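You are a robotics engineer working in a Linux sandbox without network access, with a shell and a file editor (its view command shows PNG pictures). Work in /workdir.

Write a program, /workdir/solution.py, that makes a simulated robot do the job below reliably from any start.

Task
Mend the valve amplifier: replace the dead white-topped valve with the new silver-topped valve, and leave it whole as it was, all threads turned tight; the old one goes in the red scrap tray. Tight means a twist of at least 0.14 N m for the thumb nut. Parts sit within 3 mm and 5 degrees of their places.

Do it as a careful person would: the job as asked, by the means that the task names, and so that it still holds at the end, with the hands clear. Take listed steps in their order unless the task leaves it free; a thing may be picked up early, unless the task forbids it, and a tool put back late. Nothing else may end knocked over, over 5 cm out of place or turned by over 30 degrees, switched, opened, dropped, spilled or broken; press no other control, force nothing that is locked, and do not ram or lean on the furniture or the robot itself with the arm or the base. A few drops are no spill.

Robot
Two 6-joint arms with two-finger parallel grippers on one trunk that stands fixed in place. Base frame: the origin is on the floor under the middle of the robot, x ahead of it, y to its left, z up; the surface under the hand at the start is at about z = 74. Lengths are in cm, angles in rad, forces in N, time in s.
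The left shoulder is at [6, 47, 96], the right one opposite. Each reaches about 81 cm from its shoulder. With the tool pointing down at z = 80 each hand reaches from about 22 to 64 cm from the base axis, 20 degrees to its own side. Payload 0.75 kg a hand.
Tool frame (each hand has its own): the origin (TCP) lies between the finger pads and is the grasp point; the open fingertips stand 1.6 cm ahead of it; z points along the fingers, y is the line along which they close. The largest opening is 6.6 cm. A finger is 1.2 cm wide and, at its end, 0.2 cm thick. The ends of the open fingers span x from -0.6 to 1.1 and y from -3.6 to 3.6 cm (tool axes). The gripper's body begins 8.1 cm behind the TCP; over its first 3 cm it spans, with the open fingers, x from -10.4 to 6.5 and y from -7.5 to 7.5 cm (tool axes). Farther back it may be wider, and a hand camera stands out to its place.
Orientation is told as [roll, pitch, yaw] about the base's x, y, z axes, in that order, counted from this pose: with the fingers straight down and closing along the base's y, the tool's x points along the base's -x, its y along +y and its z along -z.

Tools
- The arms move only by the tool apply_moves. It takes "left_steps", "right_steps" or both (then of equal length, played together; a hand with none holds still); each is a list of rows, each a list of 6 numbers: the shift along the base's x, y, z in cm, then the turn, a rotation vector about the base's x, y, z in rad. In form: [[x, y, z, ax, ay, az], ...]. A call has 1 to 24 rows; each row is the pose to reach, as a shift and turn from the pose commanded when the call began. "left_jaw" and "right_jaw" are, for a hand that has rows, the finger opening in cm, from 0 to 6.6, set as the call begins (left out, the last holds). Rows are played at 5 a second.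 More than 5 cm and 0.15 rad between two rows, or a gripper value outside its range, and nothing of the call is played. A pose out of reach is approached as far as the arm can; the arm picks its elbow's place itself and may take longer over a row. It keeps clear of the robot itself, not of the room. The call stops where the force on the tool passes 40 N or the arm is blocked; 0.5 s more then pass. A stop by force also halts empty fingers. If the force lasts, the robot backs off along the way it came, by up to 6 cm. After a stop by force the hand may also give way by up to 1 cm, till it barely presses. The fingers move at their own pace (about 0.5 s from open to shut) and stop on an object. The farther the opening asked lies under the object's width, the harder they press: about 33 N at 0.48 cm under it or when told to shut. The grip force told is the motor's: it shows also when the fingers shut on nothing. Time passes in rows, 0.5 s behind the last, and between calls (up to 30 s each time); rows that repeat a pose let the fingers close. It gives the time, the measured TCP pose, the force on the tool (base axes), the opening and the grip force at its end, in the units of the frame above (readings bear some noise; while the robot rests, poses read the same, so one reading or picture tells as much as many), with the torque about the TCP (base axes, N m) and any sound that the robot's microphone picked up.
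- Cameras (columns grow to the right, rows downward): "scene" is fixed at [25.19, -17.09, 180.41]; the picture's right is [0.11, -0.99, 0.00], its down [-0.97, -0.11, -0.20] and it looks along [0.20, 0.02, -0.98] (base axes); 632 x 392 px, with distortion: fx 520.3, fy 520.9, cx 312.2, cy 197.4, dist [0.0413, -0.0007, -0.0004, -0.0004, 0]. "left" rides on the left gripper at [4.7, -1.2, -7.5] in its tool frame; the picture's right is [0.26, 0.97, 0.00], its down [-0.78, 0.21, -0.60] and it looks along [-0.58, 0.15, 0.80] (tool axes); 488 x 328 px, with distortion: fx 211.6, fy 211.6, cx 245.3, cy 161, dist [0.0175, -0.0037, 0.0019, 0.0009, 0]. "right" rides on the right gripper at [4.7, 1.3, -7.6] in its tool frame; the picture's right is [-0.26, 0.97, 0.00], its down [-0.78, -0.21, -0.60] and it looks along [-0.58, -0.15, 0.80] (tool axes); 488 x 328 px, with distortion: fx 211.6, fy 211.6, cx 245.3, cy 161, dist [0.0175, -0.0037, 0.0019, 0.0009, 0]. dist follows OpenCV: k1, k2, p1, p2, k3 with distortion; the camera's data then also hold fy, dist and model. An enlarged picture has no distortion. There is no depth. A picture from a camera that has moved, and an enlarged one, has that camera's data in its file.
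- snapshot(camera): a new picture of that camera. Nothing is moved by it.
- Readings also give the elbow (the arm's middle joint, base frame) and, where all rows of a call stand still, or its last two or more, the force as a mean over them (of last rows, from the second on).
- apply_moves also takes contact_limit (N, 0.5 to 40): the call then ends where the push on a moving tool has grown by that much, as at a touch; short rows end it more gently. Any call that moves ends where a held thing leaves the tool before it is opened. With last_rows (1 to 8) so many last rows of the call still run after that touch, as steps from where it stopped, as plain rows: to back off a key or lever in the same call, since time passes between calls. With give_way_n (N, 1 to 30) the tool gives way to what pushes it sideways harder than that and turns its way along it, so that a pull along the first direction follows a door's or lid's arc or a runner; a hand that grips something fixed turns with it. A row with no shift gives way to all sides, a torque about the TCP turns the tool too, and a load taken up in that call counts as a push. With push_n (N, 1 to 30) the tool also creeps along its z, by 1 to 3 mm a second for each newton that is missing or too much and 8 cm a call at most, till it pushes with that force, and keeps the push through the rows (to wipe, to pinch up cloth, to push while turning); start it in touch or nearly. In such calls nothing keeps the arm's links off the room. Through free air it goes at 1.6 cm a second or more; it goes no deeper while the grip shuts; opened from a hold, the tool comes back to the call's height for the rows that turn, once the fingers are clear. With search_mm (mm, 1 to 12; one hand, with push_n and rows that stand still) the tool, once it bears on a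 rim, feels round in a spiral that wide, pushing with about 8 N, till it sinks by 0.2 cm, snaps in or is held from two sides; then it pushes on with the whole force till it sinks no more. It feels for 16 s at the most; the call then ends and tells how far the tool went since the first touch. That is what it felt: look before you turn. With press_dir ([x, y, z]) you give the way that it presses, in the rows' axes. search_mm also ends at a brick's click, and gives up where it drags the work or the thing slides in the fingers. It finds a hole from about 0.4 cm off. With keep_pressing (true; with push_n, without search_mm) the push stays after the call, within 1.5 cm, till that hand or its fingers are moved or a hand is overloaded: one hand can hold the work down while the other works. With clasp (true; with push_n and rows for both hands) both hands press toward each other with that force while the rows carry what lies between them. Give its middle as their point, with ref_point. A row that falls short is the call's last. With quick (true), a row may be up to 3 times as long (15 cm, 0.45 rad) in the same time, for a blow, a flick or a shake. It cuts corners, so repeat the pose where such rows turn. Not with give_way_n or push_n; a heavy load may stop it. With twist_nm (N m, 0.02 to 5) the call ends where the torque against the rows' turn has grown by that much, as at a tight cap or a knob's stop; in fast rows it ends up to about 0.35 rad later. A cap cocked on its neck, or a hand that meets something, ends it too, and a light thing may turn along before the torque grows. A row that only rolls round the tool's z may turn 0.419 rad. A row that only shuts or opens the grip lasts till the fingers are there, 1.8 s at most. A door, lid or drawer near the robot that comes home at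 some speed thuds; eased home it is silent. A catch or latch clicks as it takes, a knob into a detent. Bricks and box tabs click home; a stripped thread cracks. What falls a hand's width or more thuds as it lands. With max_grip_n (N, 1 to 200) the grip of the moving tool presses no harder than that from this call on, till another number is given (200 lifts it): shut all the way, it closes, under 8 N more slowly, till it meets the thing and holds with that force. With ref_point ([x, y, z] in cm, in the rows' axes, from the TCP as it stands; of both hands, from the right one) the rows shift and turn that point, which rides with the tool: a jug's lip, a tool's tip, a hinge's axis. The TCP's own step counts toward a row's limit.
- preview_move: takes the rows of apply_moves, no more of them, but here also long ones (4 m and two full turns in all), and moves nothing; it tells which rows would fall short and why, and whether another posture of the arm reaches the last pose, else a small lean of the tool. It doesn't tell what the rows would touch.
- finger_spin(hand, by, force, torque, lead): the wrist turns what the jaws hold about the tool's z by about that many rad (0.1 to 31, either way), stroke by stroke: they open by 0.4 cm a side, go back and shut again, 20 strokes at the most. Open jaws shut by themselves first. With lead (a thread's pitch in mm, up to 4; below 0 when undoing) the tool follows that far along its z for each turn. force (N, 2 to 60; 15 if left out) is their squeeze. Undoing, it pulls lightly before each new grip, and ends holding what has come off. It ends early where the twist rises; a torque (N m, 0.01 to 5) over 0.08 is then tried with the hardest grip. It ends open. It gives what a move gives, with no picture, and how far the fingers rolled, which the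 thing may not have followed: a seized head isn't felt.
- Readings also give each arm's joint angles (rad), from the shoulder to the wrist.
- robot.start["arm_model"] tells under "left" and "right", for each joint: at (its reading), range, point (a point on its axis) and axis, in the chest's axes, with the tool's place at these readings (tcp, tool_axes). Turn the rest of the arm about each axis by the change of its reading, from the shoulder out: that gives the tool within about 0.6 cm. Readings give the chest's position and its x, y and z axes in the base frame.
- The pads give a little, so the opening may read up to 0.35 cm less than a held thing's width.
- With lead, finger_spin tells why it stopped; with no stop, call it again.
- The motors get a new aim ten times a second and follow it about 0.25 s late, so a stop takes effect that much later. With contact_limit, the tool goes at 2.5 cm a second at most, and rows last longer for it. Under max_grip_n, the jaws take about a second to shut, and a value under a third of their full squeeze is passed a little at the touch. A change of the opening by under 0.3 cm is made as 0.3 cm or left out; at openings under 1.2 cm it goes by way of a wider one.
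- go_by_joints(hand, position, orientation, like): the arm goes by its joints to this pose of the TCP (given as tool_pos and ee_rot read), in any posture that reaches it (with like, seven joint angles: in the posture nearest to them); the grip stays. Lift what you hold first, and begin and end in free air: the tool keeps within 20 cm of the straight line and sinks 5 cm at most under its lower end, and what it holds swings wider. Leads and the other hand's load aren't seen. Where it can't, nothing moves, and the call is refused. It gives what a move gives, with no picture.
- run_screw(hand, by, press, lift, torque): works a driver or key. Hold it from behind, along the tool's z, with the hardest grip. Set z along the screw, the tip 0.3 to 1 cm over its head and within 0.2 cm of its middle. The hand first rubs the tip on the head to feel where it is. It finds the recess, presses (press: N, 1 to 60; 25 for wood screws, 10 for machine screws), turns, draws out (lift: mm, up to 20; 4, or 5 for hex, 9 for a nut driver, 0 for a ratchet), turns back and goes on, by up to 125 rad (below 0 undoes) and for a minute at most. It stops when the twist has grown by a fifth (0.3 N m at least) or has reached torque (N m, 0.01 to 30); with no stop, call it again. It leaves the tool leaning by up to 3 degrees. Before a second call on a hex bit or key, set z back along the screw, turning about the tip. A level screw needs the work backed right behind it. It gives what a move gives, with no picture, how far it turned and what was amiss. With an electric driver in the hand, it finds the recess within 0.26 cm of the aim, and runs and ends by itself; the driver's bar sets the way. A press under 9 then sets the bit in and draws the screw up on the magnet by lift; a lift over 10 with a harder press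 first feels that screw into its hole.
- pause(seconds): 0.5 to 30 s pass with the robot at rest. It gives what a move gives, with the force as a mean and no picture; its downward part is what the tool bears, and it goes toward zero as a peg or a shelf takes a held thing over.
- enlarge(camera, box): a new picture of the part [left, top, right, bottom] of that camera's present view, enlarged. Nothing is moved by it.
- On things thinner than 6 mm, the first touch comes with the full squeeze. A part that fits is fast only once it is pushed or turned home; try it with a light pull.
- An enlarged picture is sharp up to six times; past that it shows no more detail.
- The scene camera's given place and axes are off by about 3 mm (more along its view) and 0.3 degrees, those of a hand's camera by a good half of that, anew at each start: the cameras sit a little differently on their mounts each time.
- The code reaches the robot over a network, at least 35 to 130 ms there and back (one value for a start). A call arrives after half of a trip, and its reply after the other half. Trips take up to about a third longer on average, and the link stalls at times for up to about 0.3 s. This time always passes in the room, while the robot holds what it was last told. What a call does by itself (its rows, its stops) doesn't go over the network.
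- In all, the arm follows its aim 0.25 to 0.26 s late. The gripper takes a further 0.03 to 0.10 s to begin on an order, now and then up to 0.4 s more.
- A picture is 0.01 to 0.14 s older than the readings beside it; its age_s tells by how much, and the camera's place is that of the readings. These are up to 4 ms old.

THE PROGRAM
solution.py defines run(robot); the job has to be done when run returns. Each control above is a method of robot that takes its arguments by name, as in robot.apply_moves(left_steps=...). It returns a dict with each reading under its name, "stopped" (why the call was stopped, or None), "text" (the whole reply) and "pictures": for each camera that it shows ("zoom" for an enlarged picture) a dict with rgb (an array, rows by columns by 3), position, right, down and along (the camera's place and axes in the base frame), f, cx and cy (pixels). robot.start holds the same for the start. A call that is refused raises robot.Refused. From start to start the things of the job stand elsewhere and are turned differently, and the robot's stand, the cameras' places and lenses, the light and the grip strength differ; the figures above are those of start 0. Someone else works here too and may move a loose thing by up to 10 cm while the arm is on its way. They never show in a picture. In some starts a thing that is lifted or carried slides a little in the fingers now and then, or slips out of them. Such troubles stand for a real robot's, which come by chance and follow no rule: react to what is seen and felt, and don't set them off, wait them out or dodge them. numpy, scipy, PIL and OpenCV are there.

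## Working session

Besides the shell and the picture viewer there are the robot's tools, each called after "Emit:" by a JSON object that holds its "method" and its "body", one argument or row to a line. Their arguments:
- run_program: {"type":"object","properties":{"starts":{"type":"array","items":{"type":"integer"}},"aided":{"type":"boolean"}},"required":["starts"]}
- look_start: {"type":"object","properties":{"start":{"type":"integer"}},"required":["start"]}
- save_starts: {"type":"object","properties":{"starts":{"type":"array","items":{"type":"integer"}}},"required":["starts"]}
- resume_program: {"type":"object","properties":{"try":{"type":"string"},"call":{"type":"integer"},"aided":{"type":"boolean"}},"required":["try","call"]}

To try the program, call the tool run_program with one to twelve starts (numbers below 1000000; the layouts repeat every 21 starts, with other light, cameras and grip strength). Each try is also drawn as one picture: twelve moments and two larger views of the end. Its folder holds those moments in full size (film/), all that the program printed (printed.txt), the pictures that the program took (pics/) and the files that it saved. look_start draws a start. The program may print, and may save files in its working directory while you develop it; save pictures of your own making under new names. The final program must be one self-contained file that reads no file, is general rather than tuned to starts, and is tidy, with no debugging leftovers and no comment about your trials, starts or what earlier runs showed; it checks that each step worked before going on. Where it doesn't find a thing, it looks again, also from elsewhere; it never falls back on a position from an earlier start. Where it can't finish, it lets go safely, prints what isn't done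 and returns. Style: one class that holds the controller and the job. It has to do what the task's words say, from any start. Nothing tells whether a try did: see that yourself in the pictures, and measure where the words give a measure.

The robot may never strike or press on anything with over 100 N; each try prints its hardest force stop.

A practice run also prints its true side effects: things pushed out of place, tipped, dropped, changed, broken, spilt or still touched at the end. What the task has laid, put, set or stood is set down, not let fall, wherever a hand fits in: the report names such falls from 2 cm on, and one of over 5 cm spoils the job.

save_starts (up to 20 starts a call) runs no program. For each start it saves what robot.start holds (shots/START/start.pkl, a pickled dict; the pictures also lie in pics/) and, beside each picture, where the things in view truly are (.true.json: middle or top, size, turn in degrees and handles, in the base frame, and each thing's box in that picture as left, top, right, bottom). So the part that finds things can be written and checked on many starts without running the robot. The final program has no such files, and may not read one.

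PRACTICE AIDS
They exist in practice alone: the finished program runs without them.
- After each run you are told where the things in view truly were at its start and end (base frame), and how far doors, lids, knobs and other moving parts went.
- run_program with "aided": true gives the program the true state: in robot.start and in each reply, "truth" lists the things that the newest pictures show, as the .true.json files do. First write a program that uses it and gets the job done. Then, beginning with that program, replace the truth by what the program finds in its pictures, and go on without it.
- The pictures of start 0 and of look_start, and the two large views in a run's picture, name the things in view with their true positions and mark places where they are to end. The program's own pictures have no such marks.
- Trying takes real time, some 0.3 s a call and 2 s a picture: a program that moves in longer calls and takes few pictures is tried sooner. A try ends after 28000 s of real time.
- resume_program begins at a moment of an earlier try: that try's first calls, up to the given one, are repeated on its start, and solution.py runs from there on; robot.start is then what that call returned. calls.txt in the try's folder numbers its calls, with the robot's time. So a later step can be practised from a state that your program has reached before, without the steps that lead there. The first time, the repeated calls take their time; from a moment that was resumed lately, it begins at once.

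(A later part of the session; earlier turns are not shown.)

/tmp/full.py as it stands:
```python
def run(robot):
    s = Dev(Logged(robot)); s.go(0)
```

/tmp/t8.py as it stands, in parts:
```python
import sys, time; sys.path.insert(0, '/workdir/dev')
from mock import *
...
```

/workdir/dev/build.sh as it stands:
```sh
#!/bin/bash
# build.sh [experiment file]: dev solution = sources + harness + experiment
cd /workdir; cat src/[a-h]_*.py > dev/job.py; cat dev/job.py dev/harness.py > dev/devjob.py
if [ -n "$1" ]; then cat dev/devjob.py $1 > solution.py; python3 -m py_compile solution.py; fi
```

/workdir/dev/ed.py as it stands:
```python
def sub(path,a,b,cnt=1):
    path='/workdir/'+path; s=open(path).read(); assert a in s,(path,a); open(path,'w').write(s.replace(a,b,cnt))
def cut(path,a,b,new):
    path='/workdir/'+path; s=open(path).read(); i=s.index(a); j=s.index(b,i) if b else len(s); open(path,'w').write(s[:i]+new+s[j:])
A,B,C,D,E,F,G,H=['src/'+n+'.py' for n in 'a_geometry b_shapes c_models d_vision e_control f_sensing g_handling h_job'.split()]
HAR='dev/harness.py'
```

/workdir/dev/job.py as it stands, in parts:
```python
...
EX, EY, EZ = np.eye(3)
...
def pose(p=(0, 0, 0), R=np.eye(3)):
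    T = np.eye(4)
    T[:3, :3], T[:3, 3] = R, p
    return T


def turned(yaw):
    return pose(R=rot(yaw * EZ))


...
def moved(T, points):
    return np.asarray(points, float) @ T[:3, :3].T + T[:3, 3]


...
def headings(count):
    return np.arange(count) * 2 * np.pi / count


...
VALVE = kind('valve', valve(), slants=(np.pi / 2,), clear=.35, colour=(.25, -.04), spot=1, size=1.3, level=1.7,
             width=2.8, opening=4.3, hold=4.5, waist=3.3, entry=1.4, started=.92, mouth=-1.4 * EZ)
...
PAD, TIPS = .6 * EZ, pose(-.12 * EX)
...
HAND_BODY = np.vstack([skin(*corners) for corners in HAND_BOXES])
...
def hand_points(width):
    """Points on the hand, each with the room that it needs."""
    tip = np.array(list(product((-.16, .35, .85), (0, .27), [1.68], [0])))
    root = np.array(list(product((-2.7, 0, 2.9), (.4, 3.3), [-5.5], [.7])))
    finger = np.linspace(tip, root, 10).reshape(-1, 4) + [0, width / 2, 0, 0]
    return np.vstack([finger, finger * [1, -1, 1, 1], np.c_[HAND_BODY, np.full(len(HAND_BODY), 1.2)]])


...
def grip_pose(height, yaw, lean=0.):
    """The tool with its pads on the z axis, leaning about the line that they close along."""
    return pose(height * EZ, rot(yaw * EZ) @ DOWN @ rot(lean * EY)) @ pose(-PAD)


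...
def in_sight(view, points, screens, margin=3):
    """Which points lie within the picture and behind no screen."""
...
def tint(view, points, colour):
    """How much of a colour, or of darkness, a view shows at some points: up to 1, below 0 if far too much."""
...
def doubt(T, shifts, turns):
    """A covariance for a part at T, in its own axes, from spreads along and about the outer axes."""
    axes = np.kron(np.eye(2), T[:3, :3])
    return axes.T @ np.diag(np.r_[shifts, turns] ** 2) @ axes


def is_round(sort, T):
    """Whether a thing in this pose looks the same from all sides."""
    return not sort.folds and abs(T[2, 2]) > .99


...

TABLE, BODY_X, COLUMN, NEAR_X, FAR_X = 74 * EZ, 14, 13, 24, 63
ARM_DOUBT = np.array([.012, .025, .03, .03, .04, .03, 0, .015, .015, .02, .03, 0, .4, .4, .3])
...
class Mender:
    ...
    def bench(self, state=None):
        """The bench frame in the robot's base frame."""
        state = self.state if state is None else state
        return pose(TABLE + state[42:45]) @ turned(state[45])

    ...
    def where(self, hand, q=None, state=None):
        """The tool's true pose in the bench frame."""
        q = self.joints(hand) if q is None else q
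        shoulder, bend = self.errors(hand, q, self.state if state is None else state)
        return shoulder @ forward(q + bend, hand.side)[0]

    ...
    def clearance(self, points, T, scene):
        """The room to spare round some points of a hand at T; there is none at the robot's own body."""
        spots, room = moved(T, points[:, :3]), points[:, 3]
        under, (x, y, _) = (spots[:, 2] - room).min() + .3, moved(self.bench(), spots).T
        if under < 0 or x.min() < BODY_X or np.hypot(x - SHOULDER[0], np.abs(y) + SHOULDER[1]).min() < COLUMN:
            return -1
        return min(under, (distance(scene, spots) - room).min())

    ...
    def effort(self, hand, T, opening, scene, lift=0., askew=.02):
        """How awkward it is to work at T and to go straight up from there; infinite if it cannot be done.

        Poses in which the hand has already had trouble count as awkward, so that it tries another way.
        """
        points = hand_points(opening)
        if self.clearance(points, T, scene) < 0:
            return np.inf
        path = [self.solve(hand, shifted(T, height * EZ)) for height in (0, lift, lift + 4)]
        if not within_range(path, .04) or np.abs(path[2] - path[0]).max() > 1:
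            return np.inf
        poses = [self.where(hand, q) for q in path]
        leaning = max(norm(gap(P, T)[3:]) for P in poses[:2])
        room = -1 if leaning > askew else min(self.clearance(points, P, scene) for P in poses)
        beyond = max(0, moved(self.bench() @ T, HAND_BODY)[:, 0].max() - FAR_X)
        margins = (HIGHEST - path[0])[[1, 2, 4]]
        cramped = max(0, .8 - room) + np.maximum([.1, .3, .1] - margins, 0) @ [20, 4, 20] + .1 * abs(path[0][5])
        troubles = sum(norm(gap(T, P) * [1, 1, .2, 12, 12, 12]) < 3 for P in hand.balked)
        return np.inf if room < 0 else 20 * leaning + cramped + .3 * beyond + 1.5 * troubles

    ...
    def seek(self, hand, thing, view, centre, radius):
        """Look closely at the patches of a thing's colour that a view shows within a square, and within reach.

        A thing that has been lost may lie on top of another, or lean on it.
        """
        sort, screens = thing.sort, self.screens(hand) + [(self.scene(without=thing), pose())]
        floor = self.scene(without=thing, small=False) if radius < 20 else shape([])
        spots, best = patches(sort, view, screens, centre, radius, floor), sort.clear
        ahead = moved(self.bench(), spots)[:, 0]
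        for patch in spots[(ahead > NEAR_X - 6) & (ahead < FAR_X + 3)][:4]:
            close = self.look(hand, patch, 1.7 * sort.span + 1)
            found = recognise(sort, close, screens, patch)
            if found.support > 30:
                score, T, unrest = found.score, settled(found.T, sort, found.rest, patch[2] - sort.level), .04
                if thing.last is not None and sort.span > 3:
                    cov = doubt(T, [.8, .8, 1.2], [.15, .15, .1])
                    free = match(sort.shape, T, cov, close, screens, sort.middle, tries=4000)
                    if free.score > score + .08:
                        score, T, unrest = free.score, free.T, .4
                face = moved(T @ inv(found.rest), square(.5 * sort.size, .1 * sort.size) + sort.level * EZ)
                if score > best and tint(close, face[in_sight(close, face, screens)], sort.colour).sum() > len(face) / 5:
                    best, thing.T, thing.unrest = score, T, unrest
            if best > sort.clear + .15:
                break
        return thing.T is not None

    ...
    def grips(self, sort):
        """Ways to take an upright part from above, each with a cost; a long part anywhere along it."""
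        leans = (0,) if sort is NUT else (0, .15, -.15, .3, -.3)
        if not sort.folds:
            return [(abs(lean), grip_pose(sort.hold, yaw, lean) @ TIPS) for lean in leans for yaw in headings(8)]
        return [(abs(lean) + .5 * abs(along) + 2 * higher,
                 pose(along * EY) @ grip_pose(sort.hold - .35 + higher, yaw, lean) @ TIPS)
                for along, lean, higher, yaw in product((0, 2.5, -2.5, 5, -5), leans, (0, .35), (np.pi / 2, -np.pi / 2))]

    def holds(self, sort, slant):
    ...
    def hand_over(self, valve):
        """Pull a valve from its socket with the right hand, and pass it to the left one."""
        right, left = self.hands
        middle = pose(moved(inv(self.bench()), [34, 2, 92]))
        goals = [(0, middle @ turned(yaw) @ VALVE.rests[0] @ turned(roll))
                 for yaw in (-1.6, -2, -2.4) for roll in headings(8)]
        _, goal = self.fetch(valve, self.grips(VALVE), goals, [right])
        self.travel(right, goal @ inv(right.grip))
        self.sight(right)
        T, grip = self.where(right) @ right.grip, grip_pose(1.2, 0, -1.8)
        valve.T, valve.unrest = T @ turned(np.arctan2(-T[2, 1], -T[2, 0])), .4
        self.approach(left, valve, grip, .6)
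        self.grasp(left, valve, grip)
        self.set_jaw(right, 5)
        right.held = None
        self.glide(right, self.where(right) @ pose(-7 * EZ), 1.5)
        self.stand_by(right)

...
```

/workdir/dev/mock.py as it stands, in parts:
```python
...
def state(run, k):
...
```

```bash
cd /workdir; awk 'length>120{print FILENAME": "FNR": "length}' src/*.py; cat src/b_shapes.py src/d_vision.py
```

```text
src/d_vision.py: 169: 121
src/d_vision.py: 215: 122
src/f_sensing.py: 120: 121
src/g_handling.py: 94: 121
# ------------------------------------------------------------------------------------------------ shapes
# A piece is a pair of edge samples and the planes of a convex solid (or None). An edge sample is a row:
# point, tangent, the normals of the two faces that meet there, rounding radius, whether it shows as a
# crease, spacing, and the number of its solid. A sample without normals is the side of a round rod.

NO_EDGES = np.zeros((0, 16))


def samples(points, tangent, first, second, rounding, crease, spacing):
    E = np.full((len(points), 16), -1.)
    E[:, :3], E[:, 3:6], E[:, 6:9], E[:, 9:12] = points, tangent, first, second
    E[:, 12:15] = rounding, crease, spacing
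    return E


def line(a, b, first, second, rounding=0, crease=True, step=.25):
    a, b = np.array(a, float), np.array(b, float)
    count = max(2, round(norm(b - a) / step))
    points = a + np.outer((np.arange(count) + .5) / count, b - a)
    return samples(points, unit(b - a), first, second, rounding, crease, norm(b - a) / count)


def circle(count, axis=EZ, span=(0, 2 * np.pi)):
    angle = span[0] + (np.arange(count) + .5) * (span[1] - span[0]) / count
    across = np.roll(np.abs(axis), 1)
    return np.outer(np.cos(angle), across) + np.outer(np.sin(angle), np.roll(across, 1))


def ring(centre, radius, count, face=EZ, rounding=0, crease=True, flat=False, span=(0, 2 * np.pi)):
    out = circle(count, face, span)
    return samples(np.array(centre) + out * (radius - rounding) - face * rounding, np.cross(face, out), face,
                   face if flat else out, rounding, crease, radius * (span[1] - span[0]) / count)


def marks(*edges):
    return [(np.vstack(edges), None)]


def hull(points):
    return [(NO_EDGES, np.unique(ConvexHull(points).equations.round(6), axis=0))]


def solid(low, high):
    return [(NO_EDGES, np.c_[np.vstack([np.eye(3), -np.eye(3)]), np.r_[np.negative(high), low]])]


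def box(low, high, rounding=0, corner=0, crease=False, bottom=False, upright=True, step=.25):
    (x0, y0, z0), (x1, y1, z1), r, c = low, high, rounding, max(corner, rounding)
    E = []
    for z, face in [(z1 - r, EZ)] + [(z0 + r, -EZ)] * bottom:
        E += [line([x, y0 + c, z], [x, y1 - c, z], face, side, r, crease, step)
              for x, side in ((x0 + r, -EX), (x1 - r, EX))]
        E += [line([x0 + c, y, z], [x1 - c, y, z], face, side, r, crease, step)
              for y, side in ((y0 + r, -EY), (y1 - r, EY))]
    if upright:
        E += [line([x, y, z0 + r + .1], [x, y, z1 - r - .1], first, second, c, False, step)
              for x, first in ((x0 + c, -EX), (x1 - c, EX)) for y, second in ((y0 + c, -EY), (y1 - c, EY))]
    return [(np.vstack(E), solid(low, high)[0][1])]


def rod(foot, radius, length, axis=EZ, rounding=0, crease=True, top=0, bottom=0, step=.25):
    """A round rod; top and bottom are the numbers of samples round its ends."""
    foot, E = np.array(foot, float), [NO_EDGES]
    if top:
        E.append(ring(foot + axis * length, radius, top, axis, rounding, crease))
    if bottom:
        E.append(ring(foot, radius, bottom, -axis, 0, False))
    if step:
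        E += [line(foot + axis * .05, foot + axis * (length - rounding - .05), 0, 0, side * radius, False, step)
              for side in (1, -1)]
    normals = np.vstack([circle(12, axis), axis, -axis])
    return [(np.vstack(E), np.c_[normals, -normals @ foot - np.r_[np.full(12, radius), length, 0]])]


def ball(centre, radius, count):
    height, angle = np.linspace(-.95, .95, count)[:, None], np.arange(count) * 2.39996
    tangents = np.c_[np.sqrt(1 - height ** 2) * np.c_[np.cos(angle), np.sin(angle)], height]
    return marks(samples(np.tile(centre, (count, 1)), tangents, 0, 0, radius, False, 8 * radius / count))


def placed(pieces, T):
    out = []
    for E, planes in pieces:
        E = E.copy()
        E[:, :12] = (E[:, :12].reshape(-1, 3) @ T[:3, :3].T).reshape(-1, 12)
        E[:, :3] += T[:3, 3]
        out.append((E, None if planes is None else planes @ inv(T)))
    return out


def shape(pieces):
    edges, solids = [NO_EDGES], []
    for E, planes in pieces:
        edges.append(E.copy())
        edges[-1][:, 15] = -1 if planes is None else len(solids)
        solids += [] if planes is None else [planes]
    return Record(pieces=pieces, edges=np.vstack(edges), planes=np.vstack(solids + [np.zeros((0, 4))]),
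                  starts=np.cumsum([0] + [len(planes) for planes in solids[:-1]]))


def distance(body, points):
    """How far each point at least is from the solids of a shape; below 0 inside."""
    return np.maximum.reduceat(points @ body.planes[:, :3].T + body.planes[:, 3], body.starts, axis=1).min(1)


def pierce(body, points, rays, grow=0):
    """How far along each ray, from 0 to 1, it leaves each solid of a shape; 0 where it misses the solid."""
    if not len(body.planes):
        return np.zeros((len(points), 1))
    height, slope = points @ body.planes[:, :3].T + body.planes[:, 3] - grow, rays @ body.planes[:, :3].T
    cut = -height / np.where(np.abs(slope) < 1e-9, 1e-9, slope)
    enter = np.maximum.reduceat(np.where(slope <= -1e-9, cut, 0), body.starts, axis=1)
    leave = np.minimum.reduceat(np.where(slope > -1e-9, cut, 1), body.starts, axis=1).clip(0, 1)
    return np.where(np.maximum(enter, 0) < leave, leave, 0)


def hidden(body, points, eye, grow, owner=-1):
    """Which points the solids of a shape hide from an eye; a point's own solid does not count."""
    hit = pierce(body, points, eye - points, grow) > 0
    return (hit & (np.reshape(owner, (-1, 1)) != np.arange(hit.shape[1]))).any(1)


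def on_top(body, points):
    """The points, each at the height of the highest solid of a shape there, or on the table."""
    return np.c_[points[:, :2], 20 * pierce(body, points * [1, 1, 0], 20 * EZ).max(1)]


def skin(low, high, step=2):
    """Points on the faces of a box."""
    ticks = [np.linspace(a, b, int(np.ceil((b - a) / step)) + 1) for a, b in zip(low, high)]
    points = np.array(list(product(*ticks)))
    return points[(np.isclose(points, low) | np.isclose(points, high)).any(1)]


# ------------------------------------------------------------------------------------------------ vision
# A view is an undistorted picture with its focal length f, its centre c, its colour cast and the camera's
# pose T. Screens are pairs of a shape and its pose that may hide what is looked for.

def camera_pose(picture):
    axes = np.c_[picture['right'], picture['down'], picture['along']]
    return pose(picture['position'], Rotation.from_matrix(axes).as_matrix())


def make_view(picture, T, cast):
    return Record(image=cv2.GaussianBlur(picture['rgb'].astype(np.float32), (0, 0), .7), f=picture['f'],
                  c=np.array([picture['cx'], picture['cy']]), T=T, cast=cast, maps={})


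def project(view, points):
    return points[..., :2] / np.maximum(points[..., 2:], .5) * view.f + view.c


def in_sight(view, points, screens, margin=3):
    """Which points lie within the picture and behind no screen."""
    ahead = moved(inv(view.T), points)
    pixels = project(view, ahead)
    inside = (pixels > margin) & (pixels < np.array(view.image.shape[1::-1]) - 1 - margin)
    seen = (ahead[:, 2] > 1) & inside.all(1)
    for body, T in screens:
        seen[seen] = ~hidden(body, moved(inv(T), points[seen]), moved(inv(T), view.T[:3, 3]), .02)
    return seen


def outline(body, T, view, screens=(), margin=3):
    """The edge samples of a shape that a view should show, with their pixels, normals and weights."""
    M = inv(view.T) @ T
    eye, E = inv(M)[:3, 3], body.edges
    point, tangent, first, second, radius = E[:, :3], E[:, 3:6], E[:, 6:9], E[:, 9:12], E[:, 12:13]
    sight, middle = unit(point - eye), unit(first + second)
    a, b, along = (first * sight).sum(1), (second * sight).sum(1), (tangent * sight).sum(1)
    side = ~first.any(1)
    rim, fold = side | (a * b < 0), (a < -.08) & (b < -.08) & (E[:, 13] > 0)
    out = unit(np.cross(tangent, sight))
    out *= np.where(side | ((out * middle).sum(1) > 0), 1, -1)[:, None]
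    sine = np.clip(radius / norm(np.cross(point - eye, tangent), axis=1, keepdims=True), -.9, .9)
    out = out * np.sqrt(1 - sine ** 2) - sine * unit(sight - tangent * along[:, None])
    point = point + radius * np.where(rim[:, None], out, middle)
    keep = np.flatnonzero((rim | fold) & (np.abs(along) < .97))
    keep = keep[in_sight(view, moved(T, point[keep]), screens, margin)]
    keep = keep[~hidden(body, point[keep], eye, -.03, E[keep, 15])]
    ahead = moved(M, point[keep])
    pixels = project(view, ahead)
    run = (project(view, ahead + .01 * tangent[keep] @ M[:3, :3].T) - pixels) / .01
    return Record(points=point[keep], pixels=pixels, normals=unit(run) @ [[0, 1], [-1, 0]],
                  weights=np.minimum(1, (norm(run, axis=1) * E[keep, 14] / 3) ** 2))


def crossings(view, edge, reach):
    """Where the three clearest edges cross each sample's normal, and how clear they are."""
    steps = np.arange(-reach - 2, reach + 3.)
    across = edge.normals[:, None, None] * steps[:, None]
    along = (edge.normals @ [[0, 1], [-1, 0]])[:, None, None] * np.array([-2, 0, 2])[:, None, None]
    pixels = (edge.pixels[:, None, None] + across + along).astype(np.float32).reshape(len(across), -1, 2)
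    profile = cv2.remap(view.image, pixels, None, cv2.INTER_LINEAR, borderMode=cv2.BORDER_REPLICATE)
    profile = profile.reshape(len(across), 3, -1, 3).mean(1)
    slope = norm(profile[:, 2:] - profile[:, :-2], axis=2)
    a, b, c = slope[:, :-2], slope[:, 1:-1], slope[:, 2:]
    power = np.where((b >= a) & (b > c), b / (10 + .06 * norm(profile[:, 2:-2], axis=2)), 0)
    place = steps[2:-2] + np.clip(.5 * (a - c) / np.minimum(a - 2 * b + c, -1e-6), -.5, .5)
    best = np.argsort(-power, axis=1)[:, :3]
    power = np.take_along_axis(power, best, 1)
    return np.take_along_axis(place, best, 1), np.where(power > .35, power ** 2 / (1 + power ** 2), 0)


def fit(body, guess, cov, views, screens=(), about=np.zeros(3), reaches=(6, 3), start=None):
    """Pull a shape onto the edges of some views. The score is the share of its outline that is found."""
    T, prior = guess if start is None else start, np.linalg.inv(cov)
    for reach in reaches:
        rows = []
        for view in views:
            edge, M = outline(body, T, view, screens), inv(view.T) @ T
            if len(edge.points):
                ahead = moved(M, edge.points)
                pull = np.c_[edge.normals, -(edge.normals * ahead[:, :2]).sum(1) / ahead[:, 2]]
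                pull = pull * (view.f / ahead[:, 2:]) @ M[:3, :3]
                rows.append((np.c_[pull, np.cross(edge.points - about, pull)], edge.weights[:, None],
                             *crossings(view, edge, reach)))
        if not rows:
            return Record(T=T, cov=cov, score=0, support=0, surprise=0)
        J, weights, place, power = map(np.vstack, zip(*rows))
        strayed, step = offset(T, guess, about), np.zeros(6)
        for blur in np.geomspace(reach * .6, max(.6, reach * .15), 8):
            match = power * np.exp(-.5 * ((place - (J @ step)[:, None]) / blur) ** 2)
            match *= weights / (match.sum(1, keepdims=True) + .08) / (4 * max(blur, 1) ** 2)
            information = J.T @ (J * match.sum(1, keepdims=True)) + prior
            step = np.linalg.solve(information, J.T @ (match * place).sum(1) - prior @ strayed)
        T = nudged(T, step, about)
    found = (weights * power * np.exp(-.5 * ((place - (J @ step)[:, None]) / 1.2) ** 2)).max(1).sum()
    strayed = offset(T, guess, about)
    return Record(T=T, cov=np.linalg.inv(information), score=found / (weights.sum() + 2), support=weights.sum(),
                  surprise=np.sqrt(strayed @ prior @ strayed))


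def edge_maps(view, blur):
    """For twelve directions, how much nearer each pixel is to such an edge than its surroundings are."""
    if blur not in view.maps:
        image = cv2.GaussianBlur(view.image, (0, 0), .8)
        gx, gy = cv2.Sobel(image, cv2.CV_32F, 1, 0) / 4, cv2.Sobel(image, cv2.CV_32F, 0, 1) / 4
        xx, xy, yy = (gx * gx).sum(2), (gx * gy).sum(2), (gy * gy).sum(2)
        power = (xx + yy) / (8 + .05 * norm(image, axis=2)) ** 2
        angle, maps = .5 * np.arctan2(2 * xy, xx - yy), []
        for k in range(12):
            near = (power / (1 + power) * np.cos(angle - k * np.pi / 12) ** 24).astype(np.float32)
            near = cv2.GaussianBlur(cv2.dilate(near, np.ones((blur | 1, blur | 1), np.uint8)), (0, 0), blur * .6)
            maps.append(np.pad(near - .7 * cv2.GaussianBlur(near, (0, 0), blur * 2.5), 1))
        view.maps[blur] = np.array(maps)
    return view.maps[blur]


def rate(view, edge, T, steps, about, blur):
    """How well an outline, nudged by each of many steps, lies on the view's edges."""
    pick = np.linspace(0, len(edge.points) - 1, min(200, len(edge.points))).astype(int)
    M, (height, width) = inv(view.T) @ T, view.image.shape[:2]
    turns = (M[:3, :3] @ Rotation.from_rotvec(steps[:, 3:]).as_matrix()).transpose(0, 2, 1)
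    pixels = project(view, (edge.points[pick] - about) @ turns + moved(M, about + steps[:, :3])[:, None]) + 1.5
    angle = np.arctan2(edge.normals[pick, 1], edge.normals[pick, 0]) + (steps[:, 3:] @ M[2, :3])[:, None]
    values = edge_maps(view, blur)[np.round(angle * 12 / np.pi).astype(int) % 12,
                                   np.clip(pixels[..., 1], 0, height + 1).astype(int),
                                   np.clip(pixels[..., 0], 0, width + 1).astype(int)]
    return values @ edge.weights[pick] / (edge.weights[pick].sum() + 2)


def match(body, guess, cov, view, screens=(), about=np.zeros(3), tries=1200):
    """Like fit, but from the best of many poses drawn round the guess, so as not to stick on a wrong edge."""
    edge, starts = outline(body, guess, view, screens, margin=-30), [guess]
    if len(edge.points) >= 12:
        spread, random = np.linalg.cholesky(cov).T, np.random.default_rng(0)
        draws = random.normal(size=(tries, 6)) * 1.3
        for blur, stride in zip((7, 7, 4, 4, 2, 2), .35 * .7 ** np.arange(6)):
            merit = rate(view, edge, guess, draws @ spread, about, blur) - .004 * (draws ** 2).sum(1)
            best = draws[np.argsort(-merit)[:50]]
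            jitter = random.normal(size=(300, 6)) * random.uniform(.2, 1, (300, 1)) * stride
            draws = np.vstack([best, np.repeat(best, 6, axis=0) + jitter])
        starts += [nudged(guess, draw @ spread, about) for draw in best[[0, 10, 40]]]
    fits = [fit(body, guess, cov * 4, [view], screens, about, (5, 3), start) for start in starts]
    return max(fits, key=lambda found: found.score - .005 * found.surprise ** 2)


def chroma(rgb):
    """The logarithms of red and blue over green."""
    logs = np.log(rgb + 10.)
    return logs[..., ::2] - logs[..., 1:2]


def colour_cast(rgb):
    """The chroma of a picture that shows mostly the grey table and the black fingers."""
    pixels = rgb.reshape(-1, 3)
    return np.median(chroma(pixels[pixels.sum(1) > pixels.sum(1).mean()]), axis=0)


def colours(view, points):
    pixels = np.round(project(view, moved(inv(view.T), points))).astype(int)
    return view.image[pixels[:, 1], pixels[:, 0]]


def tint(view, points, colour):
    """How much of a colour, or of darkness, a view shows at some points: up to 1, below 0 if far too much."""
    rgb = colours(view, points)
    if colour is None:
        return np.clip(1.6 - 2 * rgb.sum(1) / np.percentile(view.image[::4, ::4].sum(2), 70), 0, 1)
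    colour = np.array(colour) / np.dot(colour, colour)
    along, across = ((chroma(rgb) - view.cast) @ np.c_[colour, colour @ [[0, 1], [-1, 0]]]).T
    return np.clip(along, 0, 1) * np.exp(-(across / (.35 * np.maximum(along, .6))) ** 2) - 2 * np.clip(along - 2.3, 0, 1)


def doubt(T, shifts, turns):
    """A covariance for a part at T, in its own axes, from spreads along and about the outer axes."""
    axes = np.kron(np.eye(2), T[:3, :3])
    return axes.T @ np.diag(np.r_[shifts, turns] ** 2) @ axes


def is_round(sort, T):
    """Whether a thing in this pose looks the same from all sides."""
    return not sort.folds and abs(T[2, 2]) > .99


def settled(T, sort, rest, height):
    """The nearest pose in which a thing rests in a given way on a level surface."""
    R = T[:3, :3] @ rest[:3, :3].T
    flat = pose(height * EZ) @ turned(np.arctan2(R[1, 0] - R[0, 1], R[0, 0] + R[1, 1])) @ rest
    return shifted(flat, (moved(T, sort.middle) - moved(flat, sort.middle)) * [1, 1, 0])


def patches(sort, view, screens, centre, radius, floor=shape([])):
    """Where, within a square on the table or on a floor, a view shows a thing's colour; the clearest first."""
    step = max(.3, sort.size / 4)
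    grid = on_top(floor, square(radius, step) + [centre[0], centre[1], 0]) + sort.level * EZ
    seen, heat = in_sight(view, grid, screens), np.zeros(len(grid), np.float32)
    heat[seen] = tint(view, grid[seen], sort.colour)
    heat = cv2.GaussianBlur(heat.reshape(round(len(grid) ** .5), -1), (0, 0), .6 * sort.size / step)
    peaks = np.flatnonzero((heat == cv2.dilate(heat, np.ones((9, 9), np.uint8))) & (heat > .2))
    return grid[peaks[np.argsort(grid[peaks, 2] - 3 * heat.flat[peaks])]]


def recognise(sort, view, screens, patch, slack=1):
    """The best fit of a thing that rests at a patch; slack widens its height and tilt."""
    offsets, fits = square(max(1.2 * sort.size, .6 * sort.span), .15 * sort.size), []
    blur = int(np.clip(.2 * sort.size * view.f / norm(view.T[:3, 3] - patch), 2, 7))
    for rest in sort.rests:
        period, rated = .1 if is_round(sort, rest) else 2 * np.pi / max(1, sort.folds), []
        for yaw in np.arange(-period / 2, period / 2, np.pi / 18):
            T = pose(patch - sort.level * EZ) @ turned(yaw) @ rest
            edge = outline(sort.shape, T, view, screens)
            if len(edge.points) >= 12:
                merit = rate(view, edge, T, np.c_[offsets @ T[:3, :3], 0 * offsets], np.zeros(3), blur)
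                rated.append((merit.max(), shifted(T, offsets[merit.argmax()])))
        starts = [T for _, T in sorted(rated, key=lambda item: -item[0])]
        for T in starts[:3] + [T for T in starts if T[:3, 2] @ starts[0][:3, 2] < .5][:1]:
            cov = doubt(T, [.2 * sort.size] * 2 + [.2 * slack], [.006 * slack] * 2 + [.001 if is_round(sort, T) else .08])
            fits.append(match(sort.shape, T, cov, view, screens, sort.middle, tries=600))
            fits[-1].rest = rest
    return max(fits, key=lambda found: (found.score - .25) * found.support ** .5, default=Record(score=0, support=0))
```

```bash
cd /workdir; cat > /tmp/e7.py <<'EOF'
import sys; sys.path.insert(0,'/workdir/dev')
from ed import *
sub(D,"""    return np.clip(along, 0, 1) * np.exp(-(across / (.35 * np.maximum(along, .6))) ** 2) - 2 * np.clip(along - 2.3, 0, 1)
""","""    hue = np.exp(-(across / (.35 * np.maximum(along, .6))) ** 2)
    return np.clip(along, 0, 1) * hue - 2 * np.clip(along - 2.3, 0, 1)
""")
sub(D,"""            cov = doubt(T, [.2 * sort.size] * 2 + [.2 * slack], [.006 * slack] * 2 + [.001 if is_round(sort, T) else .08])
""","""            swing = .001 if is_round(sort, T) else .08
            cov = doubt(T, [.2 * sort.size, .2 * sort.size, .2 * slack], [.006 * slack, .006 * slack, swing])
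""")
sub(F,"""                if score > best and tint(close, face[in_sight(close, face, screens)], sort.colour).sum() > len(face) / 5:
""","""                coloured = tint(close, face[in_sight(close, face, screens)], sort.colour).sum() / len(face)
                if score > best and coloured > .2:
""")
sub(G,"""        return [(abs(lean) + .5 * abs(along) + 2 * higher,
                 pose(along * EY) @ grip_pose(sort.hold - .35 + higher, yaw, lean) @ TIPS)
                for along, lean, higher, yaw in product((0, 2.5, -2.5, 5, -5), leans, (0, .35), (np.pi / 2, -np.pi / 2))]
""","""        return [(abs(lean) + .5 * abs(along) + 2 * higher,
                 pose(along * EY) @ grip_pose(sort.hold - .35 + higher, side * np.pi / 2, lean) @ TIPS)
                for along, lean, higher, side in product((0, 2.5, -2.5, 5, -5), leans, (0, .35), (1, -1))]
""")
EOF
python3 /tmp/e7.py; dev/build.sh /tmp/full.py; awk 'length>120{print FILENAME": "FNR": "length}' src/*.py; python3 /tmp/t8.py | cut -c1-330
```

```text
0 0.5; right nut by right to [-11. -21.] slant 0.0; 0.5; left nut by right to [-11. -16.] slant 0.0; 0.1; cage by right to [-17.   2.] slant 0.0; 0.7; right cap by right to [-16. -14.] slant 0.0; 0.8; left cap by right to [-16. -20.] slant 0.0; 1.2; retainer by right to [ -8. -33.] slant 0.0
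    (-9, -3, 90) 1s inf; inf; FAIL the right valve cannot be reached
    (-9, 5, 60) 1s inf; inf; FAIL the right valve cannot be reached
    (-8, -10, 0) 1s inf; 4.9; right valve by right to [-10.  20.] slant 1.6; 3.1; travel left; 3.1; right valve by left to [ 0. 26.] slant 1.6; OK
    (5, -30, 0) 2s inf; 3.8; right valve by right to [-10.  28.] slant 1.6; 3.1; travel left; 3.1; right valve by left to [ 0. 26.] slant 1.6; OK
    (-24, 0, 90) 1s inf; inf; FAIL the right valve cannot be reached
    (-10, 20, 0) 0s 3.5; travel left; 3.5; right valve by left to [ 0. 26.] slant 1.6; OK
1 0.5; right nut by right to [-11. -21.] slant 0.0; 3.1; left nut by right to [-11. -16.] slant 0.0; 0.1; cage by right to [-17.   2.] slant 0.0; 0.6; right cap by right to [-16. -14.] slant 0.0; 0.9; left cap by right to [-16. -20.] slant 0.0; 1.2; retainer by right to [ -8. -33.] slant 0.0
    (-9, -3, 90) 1s inf; inf; FAIL the right valve cannot be reached
    (-9, 5, 60) 1s inf; inf; FAIL the right valve cannot be reached
    (-8, -10, 0) 2s inf; 6.4; right valve by right to [-18.  20.] slant 1.6; 3.1; travel left; 3.1; right valve by left to [ 0. 26.] slant 1.6; OK
    (5, -30, 0) 3s inf; 5.3; right valve by right to [-18.  20.] slant 1.6; 3.1; travel left; 3.1; right valve by left to [ 0. 26.] slant 1.6; OK
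    (-24, 0, 90) 1s inf; inf; FAIL the right valve cannot be reached
    (-10, 20, 0) 0s 3.5; travel left; 3.5; right valve by left to [ 0. 26.] slant 1.6; OK
2 0.5; right nut by right to [-11. -21.] slant 0.0; 6.6; left nut by left to [-11.  16.] slant 0.0; 0.3; cage by right to [-17.   2.] slant 0.0; 0.6; right cap by right to [-16. -14.] slant 0.0; 1.1; left cap by right to [-16. -20.] slant 0.0; 1.1; retainer by right to [ -8. -33.] slant 0.0
    (-9, -3, 90) 1s inf; inf; FAIL the right valve cannot be reached
    (-9, 5, 60) 1s inf; inf; FAIL the right valve cannot be reached
    (-8, -10, 0) 10s inf; 15.8; right valve by right to [-19. -28.] slant 1.6; inf; 8.1; right valve by right to [-18.  28.] slant 1.6; 3.2; travel left; 3.2; right valve by left to [ 0. 26.] slant 1.6; OK
    (5, -30, 0) 13s inf; 14.7; right valve by right to [-19. -28.] slant 1.6; inf; 8.1; right valve by right to [-18.  28.] slant 1.6; 3.2; travel left; 3.2; right valve by left to [ 0. 26.] slant 1.6; OK
    (-24, 0, 90) 1s inf; inf; FAIL the right valve cannot be reached
    (-10, 20, 0) 0s 3.5; travel left; 3.5; right valve by left to [ 0. 26.] slant 1.6; OK
15 0.5; right nut by right to [-11. -21.] slant 0.0; 3.1; left nut by right to [-11. -16.] slant 0.0; 0.2; cage by right to [-17.   2.] slant 0.0; 0.7; right cap by right to [-16. -14.] slant 0.0; 0.9; left cap by right to [-16. -20.] slant 0.0; 1.2; retainer by right to [ -8. -33.] slant 0.0
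    (-9, -3, 90) 1s inf; inf; FAIL the right valve cannot be reached
    (-9, 5, 60) 1s inf; inf; FAIL the right valve cannot be reached
    (-8, -10, 0) 2s inf; 5.3; right valve by right to [-14.  20.] slant 1.6; 3.7; travel left; 3.7; right valve by left to [ 0. 26.] slant 1.6; OK
    (5, -30, 0) 3s inf; 5.2; right valve by right to [-15.  22.] slant 1.6; 3.8; travel left; 3.8; right valve by left to [ 0. 20.] slant 1.6; OK
    (-24, 0, 90) 3s inf; inf; travel right; inf; 4.9; right valve by right to [-15.  22.] slant 1.6; 3.8; travel left; 3.8; right valve by left to [ 0. 20.] slant 1.6; OK
    (-10, 20, 0) 0s 4.2; travel left; 4.2; right valve by left to [ 0. 26.] slant 1.6; OK
```

```bash
cd /workdir; cat > /tmp/t9.py <<'EOF'
import sys, time, glob, os; sys.path.insert(0, '/workdir/dev')
from mock import *
import job
def test(run):
    if not os.path.exists(f'/workdir/runs/{run}/state_9.pkl'): return run + ' none'
    m = state(run, 9); out = []
    def follow(hand, path, jaw=None):
        m.now[hand.name + '_joint angles'] = list(np.insert(path[-1], 2, 0))
        if jaw: m.now[hand.name + '_grip_width'] = jaw
        xs = [moved(m.bench() @ m.where(hand, q), HAND_BODY)[:, 0].min() for q in path]
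        out.append(f'{hand.name[0]}{min(xs):.0f}')
    m.follow = follow; m.anchor = lambda h: None; m.sight = lambda *a, **k: [None, None]
    m.spot = lambda *a, **k: Record(good=True); m.settle = lambda *a, **k: None
    m.set_jaw = lambda hand, w: m.now.__setitem__(hand.name + '_grip_width', max(w, 2.8))
    real = m.plan
    def plan(*a):
        p = real(*a); out.append(f'plan {p.cost:.1f} axis {(m.bench() @ p.goal)[:2,2]}' if p.cost < np.inf else 'inf'); return p
    m.plan = plan
    for h in m.hands: h.balked = []
    m.dead = m.things[m.dead.name]
    try: m.hand_over(m.dead); out.append('OK')
    except Trouble as e: out.append(f'FAIL {e}')
    return run + ' ' + ' '.join(out)
if __name__ == '__main__':
    from multiprocessing import Pool
    runs = sorted(os.path.basename(d) for d in glob.glob('/workdir/runs/04[34]_*'))
    with Pool(4) as p:
        for r in p.imap(test, runs): print(r, flush=True)
EOF
python3 /tmp/t9.py
```

```text
043_start105 plan 0.1 axis [-0.02 -1.  ] r39 r39 r39 r39 r39 r26 l20 l26 l26 r26 r20 OK
043_start106 plan 0.1 axis [-0.04 -1.  ] r38 r38 r38 r38 r38 r26 l20 l26 l26 r26 r20 OK
043_start107 plan 0.1 axis [-0.04 -1.  ] r38 r38 r38 r38 r38 r26 l20 l26 l26 r26 r20 OK
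043_start108 plan 0.2 axis [-0.03 -1.  ] r38 r38 r38 r38 r38 r27 l20 l26 l26 r27 r20 OK
043_start109 plan 0.2 axis [-0.41 -0.91] r38 r38 r38 r38 r38 r17 l20 l27 l27 r14 FAIL the right arm has no free way
043_start110 plan 0.2 axis [-0.02 -1.  ] r38 r38 r38 r38 r38 r27 l20 l26 l26 r27 r20 OK
043_start111 plan 0.1 axis [-0.04 -1.  ] r38 r38 r38 r38 r38 r26 l20 l26 l26 r26 r20 OK
043_start112 plan 0.1 axis [-0.04 -1.  ] r38 r38 r38 r38 r38 r26 l20 l26 l26 r26 r20 OK
043_start113 plan 0.1 axis [-0.04 -1.  ] r39 r39 r39 r39 r39 r26 l20 l26 l26 r26 r20 OK
043_start114 plan 0.1 axis [-0.03 -1.  ] r39 r39 r39 r39 r39 r26 l20 l26 l26 r26 r20 OK
043_start115 plan 0.2 axis [-0.42 -0.91] r38 r38 r38 r38 r38 r17 l20 l27 l27 r14 FAIL the right arm has no free way
043_start116 plan 0.1 axis [-0.03 -1.  ] r38 r38 r38 r38 r38 r26 l20 l26 l26 r26 r20 OK
044_start117 plan 0.2 axis [-0.02 -1.  ] r38 r38 r38 r38 r38 r27 l20 l26 l26 r27 r20 OK
044_start118 plan 0.1 axis [-0.03 -1.  ] r38 r38 r38 r38 r38 r26 l20 l26 l26 r26 r20 OK
044_start119 plan 0.1 axis [-0.03 -1.  ] r38 r38 r38 r38 r38 r26 l20 l26 l26 r26 r20 OK
044_start120 plan 0.1 axis [-0.02 -1.  ] r43 r43 r43 r43 r43 r26 l20 l26 l26 r26 r20 OK
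044_start121 plan 0.2 axis [-0.03 -1.  ] r38 r38 r38 r38 r38 r27 l20 l26 l26 r27 r20 OK
044_start122 plan 0.1 axis [-0.04 -1.  ] r39 r39 r39 r39 r39 r26 l20 l26 l26 r26 r20 OK
044_start123 none
044_start124 plan 0.1 axis [-0.01 -1.  ] r43 r43 r43 r43 r43 r26 l20 l26 l26 r26 r20 OK
044_start125 plan 0.1 axis [-0.02 -1.  ] r38 r38 r38 r38 r38 r26 l20 l26 l26 r26 r20 OK
044_start126 plan 0.1 axis [-0.02 -1.  ] r39 r39 r39 r39 r39 r26 l20 l26 l26 r26 r20 OK
044_start131 plan 0.2 axis [-0.41 -0.91] r38 r38 r38 r38 r38 r17 l20 l27 l27 r14 FAIL the right arm has no free way
044_start137 plan 0.2 axis [-0.42 -0.91] r38 r38 r38 r38 r38 r17 l20 l27 l27 r14 FAIL the right arm has no free way
```

```bash
cd /workdir; cat > /tmp/e8.py <<'EOF'
import sys; sys.path.insert(0,'/workdir/dev')
from ed import *
sub(E,"74 * EZ, 14, 13, 24, 63","74 * EZ, 12, 13, 24, 63")
sub(E,"""        points = hand_points(opening)
        if self.clearance(points, T, scene) < 0:
""","""        points, ahead = hand_points(opening), moved(self.bench() @ T, HAND_BODY)[:, 0]
        if ahead.min() < BODY_X + 2 or self.clearance(points, T, scene) < 0:
""")
sub(E,"""        beyond = max(0, moved(self.bench() @ T, HAND_BODY)[:, 0].max() - FAR_X)
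""","")
sub(E,".3 * beyond + 1.5 * troubles",".3 * max(0, ahead.max() - FAR_X) + 1.5 * troubles")
sub(H,"""        goals = [(0, middle @ turned(yaw) @ VALVE.rests[0] @ turned(roll))
                 for yaw in (-1.6, -2, -2.4) for roll in headings(8)]
""","""        goals = [(skew, middle @ turned(-1.6 - skew) @ VALVE.rests[0] @ turned(roll))
                 for skew in (0, .4) for roll in headings(8)]
""")
EOF
python3 /tmp/e8.py; dev/build.sh /tmp/full.py; awk 'length>120{print FILENAME": "FNR": "length}' src/*.py; python3 /tmp/t9.py | cut -c1-100;  python3 /tmp/t1.py | cut -c1-150
```

```text
043_start105 plan 0.1 axis [-0.02 -1.  ] r39 r39 r39 r39 r39 r26 l20 l26 l26 r26 r20 OK
043_start106 plan 0.1 axis [-0.04 -1.  ] r38 r38 r38 r38 r38 r26 l20 l26 l26 r26 r20 OK
043_start107 plan 0.1 axis [-0.04 -1.  ] r38 r38 r38 r38 r38 r26 l20 l26 l26 r26 r20 OK
043_start108 plan 0.2 axis [-0.03 -1.  ] r38 r38 r38 r38 r38 r27 l20 l26 l26 r27 r20 OK
043_start109 plan 0.2 axis [-0.03 -1.  ] r38 r38 r38 r38 r38 r27 l20 l26 l26 r27 r20 OK
043_start110 plan 0.2 axis [-0.02 -1.  ] r38 r38 r38 r38 r38 r27 l20 l26 l26 r27 r20 OK
043_start111 plan 0.1 axis [-0.04 -1.  ] r38 r38 r38 r38 r38 r26 l20 l26 l26 r26 r20 OK
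043_start112 plan 0.1 axis [-0.04 -1.  ] r38 r38 r38 r38 r38 r26 l20 l26 l26 r26 r20 OK
043_start113 plan 0.1 axis [-0.04 -1.  ] r39 r39 r39 r39 r39 r26 l20 l26 l26 r26 r20 OK
043_start114 plan 0.1 axis [-0.03 -1.  ] r39 r39 r39 r39 r39 r26 l20 l26 l26 r26 r20 OK
043_start115 plan 0.2 axis [-0.03 -1.  ] r38 r38 r38 r38 r38 r27 l20 l26 l26 r27 r20 OK
043_start116 plan 0.1 axis [-0.03 -1.  ] r38 r38 r38 r38 r38 r26 l20 l26 l26 r26 r20 OK
044_start117 plan 0.2 axis [-0.02 -1.  ] r38 r38 r38 r38 r38 r27 l20 l26 l26 r27 r20 OK
044_start118 plan 0.1 axis [-0.03 -1.  ] r38 r38 r38 r38 r38 r26 l20 l26 l26 r26 r20 OK
044_start119 plan 0.1 axis [-0.03 -1.  ] r38 r38 r38 r38 r38 r26 l20 l26 l26 r26 r20 OK
044_start120 plan 0.1 axis [-0.02 -1.  ] r43 r43 r43 r43 r43 r26 l20 l26 l26 r26 r20 OK
044_start121 plan 0.2 axis [-0.03 -1.  ] r38 r38 r38 r38 r38 r27 l20 l26 l26 r27 r20 OK
044_start122 plan 0.1 axis [-0.04 -1.  ] r39 r39 r39 r39 r39 r26 l20 l26 l26 r26 r20 OK
044_start123 none
044_start124 plan 0.1 axis [-0.01 -1.  ] r43 r43 r43 r43 r43 r26 l20 l26 l26 r26 r20 OK
044_start125 plan 0.1 axis [-0.02 -1.  ] r38 r38 r38 r38 r38 r26 l20 l26 l26 r26 r20 OK
044_start126 plan 0.1 axis [-0.02 -1.  ] r39 r39 r39 r39 r39 r26 l20 l26 l26 r26 r20 OK
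044_start131 plan 0.2 axis [-0.03 -1.  ] r38 r38 r38 r38 r38 r27 l20 l26 l26 r27 r20 OK
044_start137 plan 0.2 axis [-0.03 -1.  ] r38 r38 r38 r38 r38 r27 l20 l26 l26 r27 r20 OK
0 50.9s plan inf 0.0s; plan inf 1.5s; shove right from [ 51.93 -30.29  81.28]; plan inf 0.1s; plan 0.22 0.3s; relaid by right at [ 34.94 -41.29] z [ 0
1 2.1s plan 0.94 2.1s; OK
2 2.4s plan 0.29 2.4s; OK
3 1.6s plan 1.08 1.6s; OK
4 25.1s plan inf 0.1s; plan 0.53 1.6s; relaid by right at [ 35.65 -33.  ] z [0. 1. 0.]; plan 0.29 2.4s; OK
5 30.1s plan inf 0.0s; plan 1.34 3.5s; relaid by right at [ 35.65 -33.  ] z [0. 1. 0.]; plan 0.29 2.1s; OK
6 1.1s plan 1.04 1.1s; OK
7 1.0s plan 0.99 1.0s; OK
8 33.8s plan inf 0.1s; plan 0.81 2.7s; relaid by right at [ 35.65 -36.  ] z [-0. -1.  0.]; plan 0.30 0.7s; OK
9 2.3s plan 1.05 2.3s; OK
10 27.3s plan 4.70 2.0s; plan 0.54 0.7s; relaid by right at [ 35.65 -33.  ] z [0. 1. 0.]; plan 0.29 0.9s; OK
11 23.4s plan inf 0.1s; plan 0.91 0.7s; relaid by right at [ 34.94 -41.29] z [ 0.71 -0.71  0.  ]; plan 0.29 0.9s; OK
12 20.9s plan inf 0.1s; plan 0.36 0.9s; relaid by right at [ 36.36 -32.71] z [-0.71  0.71  0.  ]; plan 0.30 0.4s; OK
13 1.4s plan 1.33 1.4s; OK
14 1.2s plan 1.31 1.2s; OK
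15 0.9s plan 0.40 0.9s; OK
16 1.0s plan 0.29 1.0s; OK
17 3.4s plan 0.90 3.4s; OK
18 5.4s plan inf 0.0s; plan 0.39 0.0s; relaid by right at [ 34.94 -41.29] z [ 0.71 -0.71  0.  ]; plan 0.29 0.1s; OK
19 1.9s plan 0.29 1.9s; OK
```

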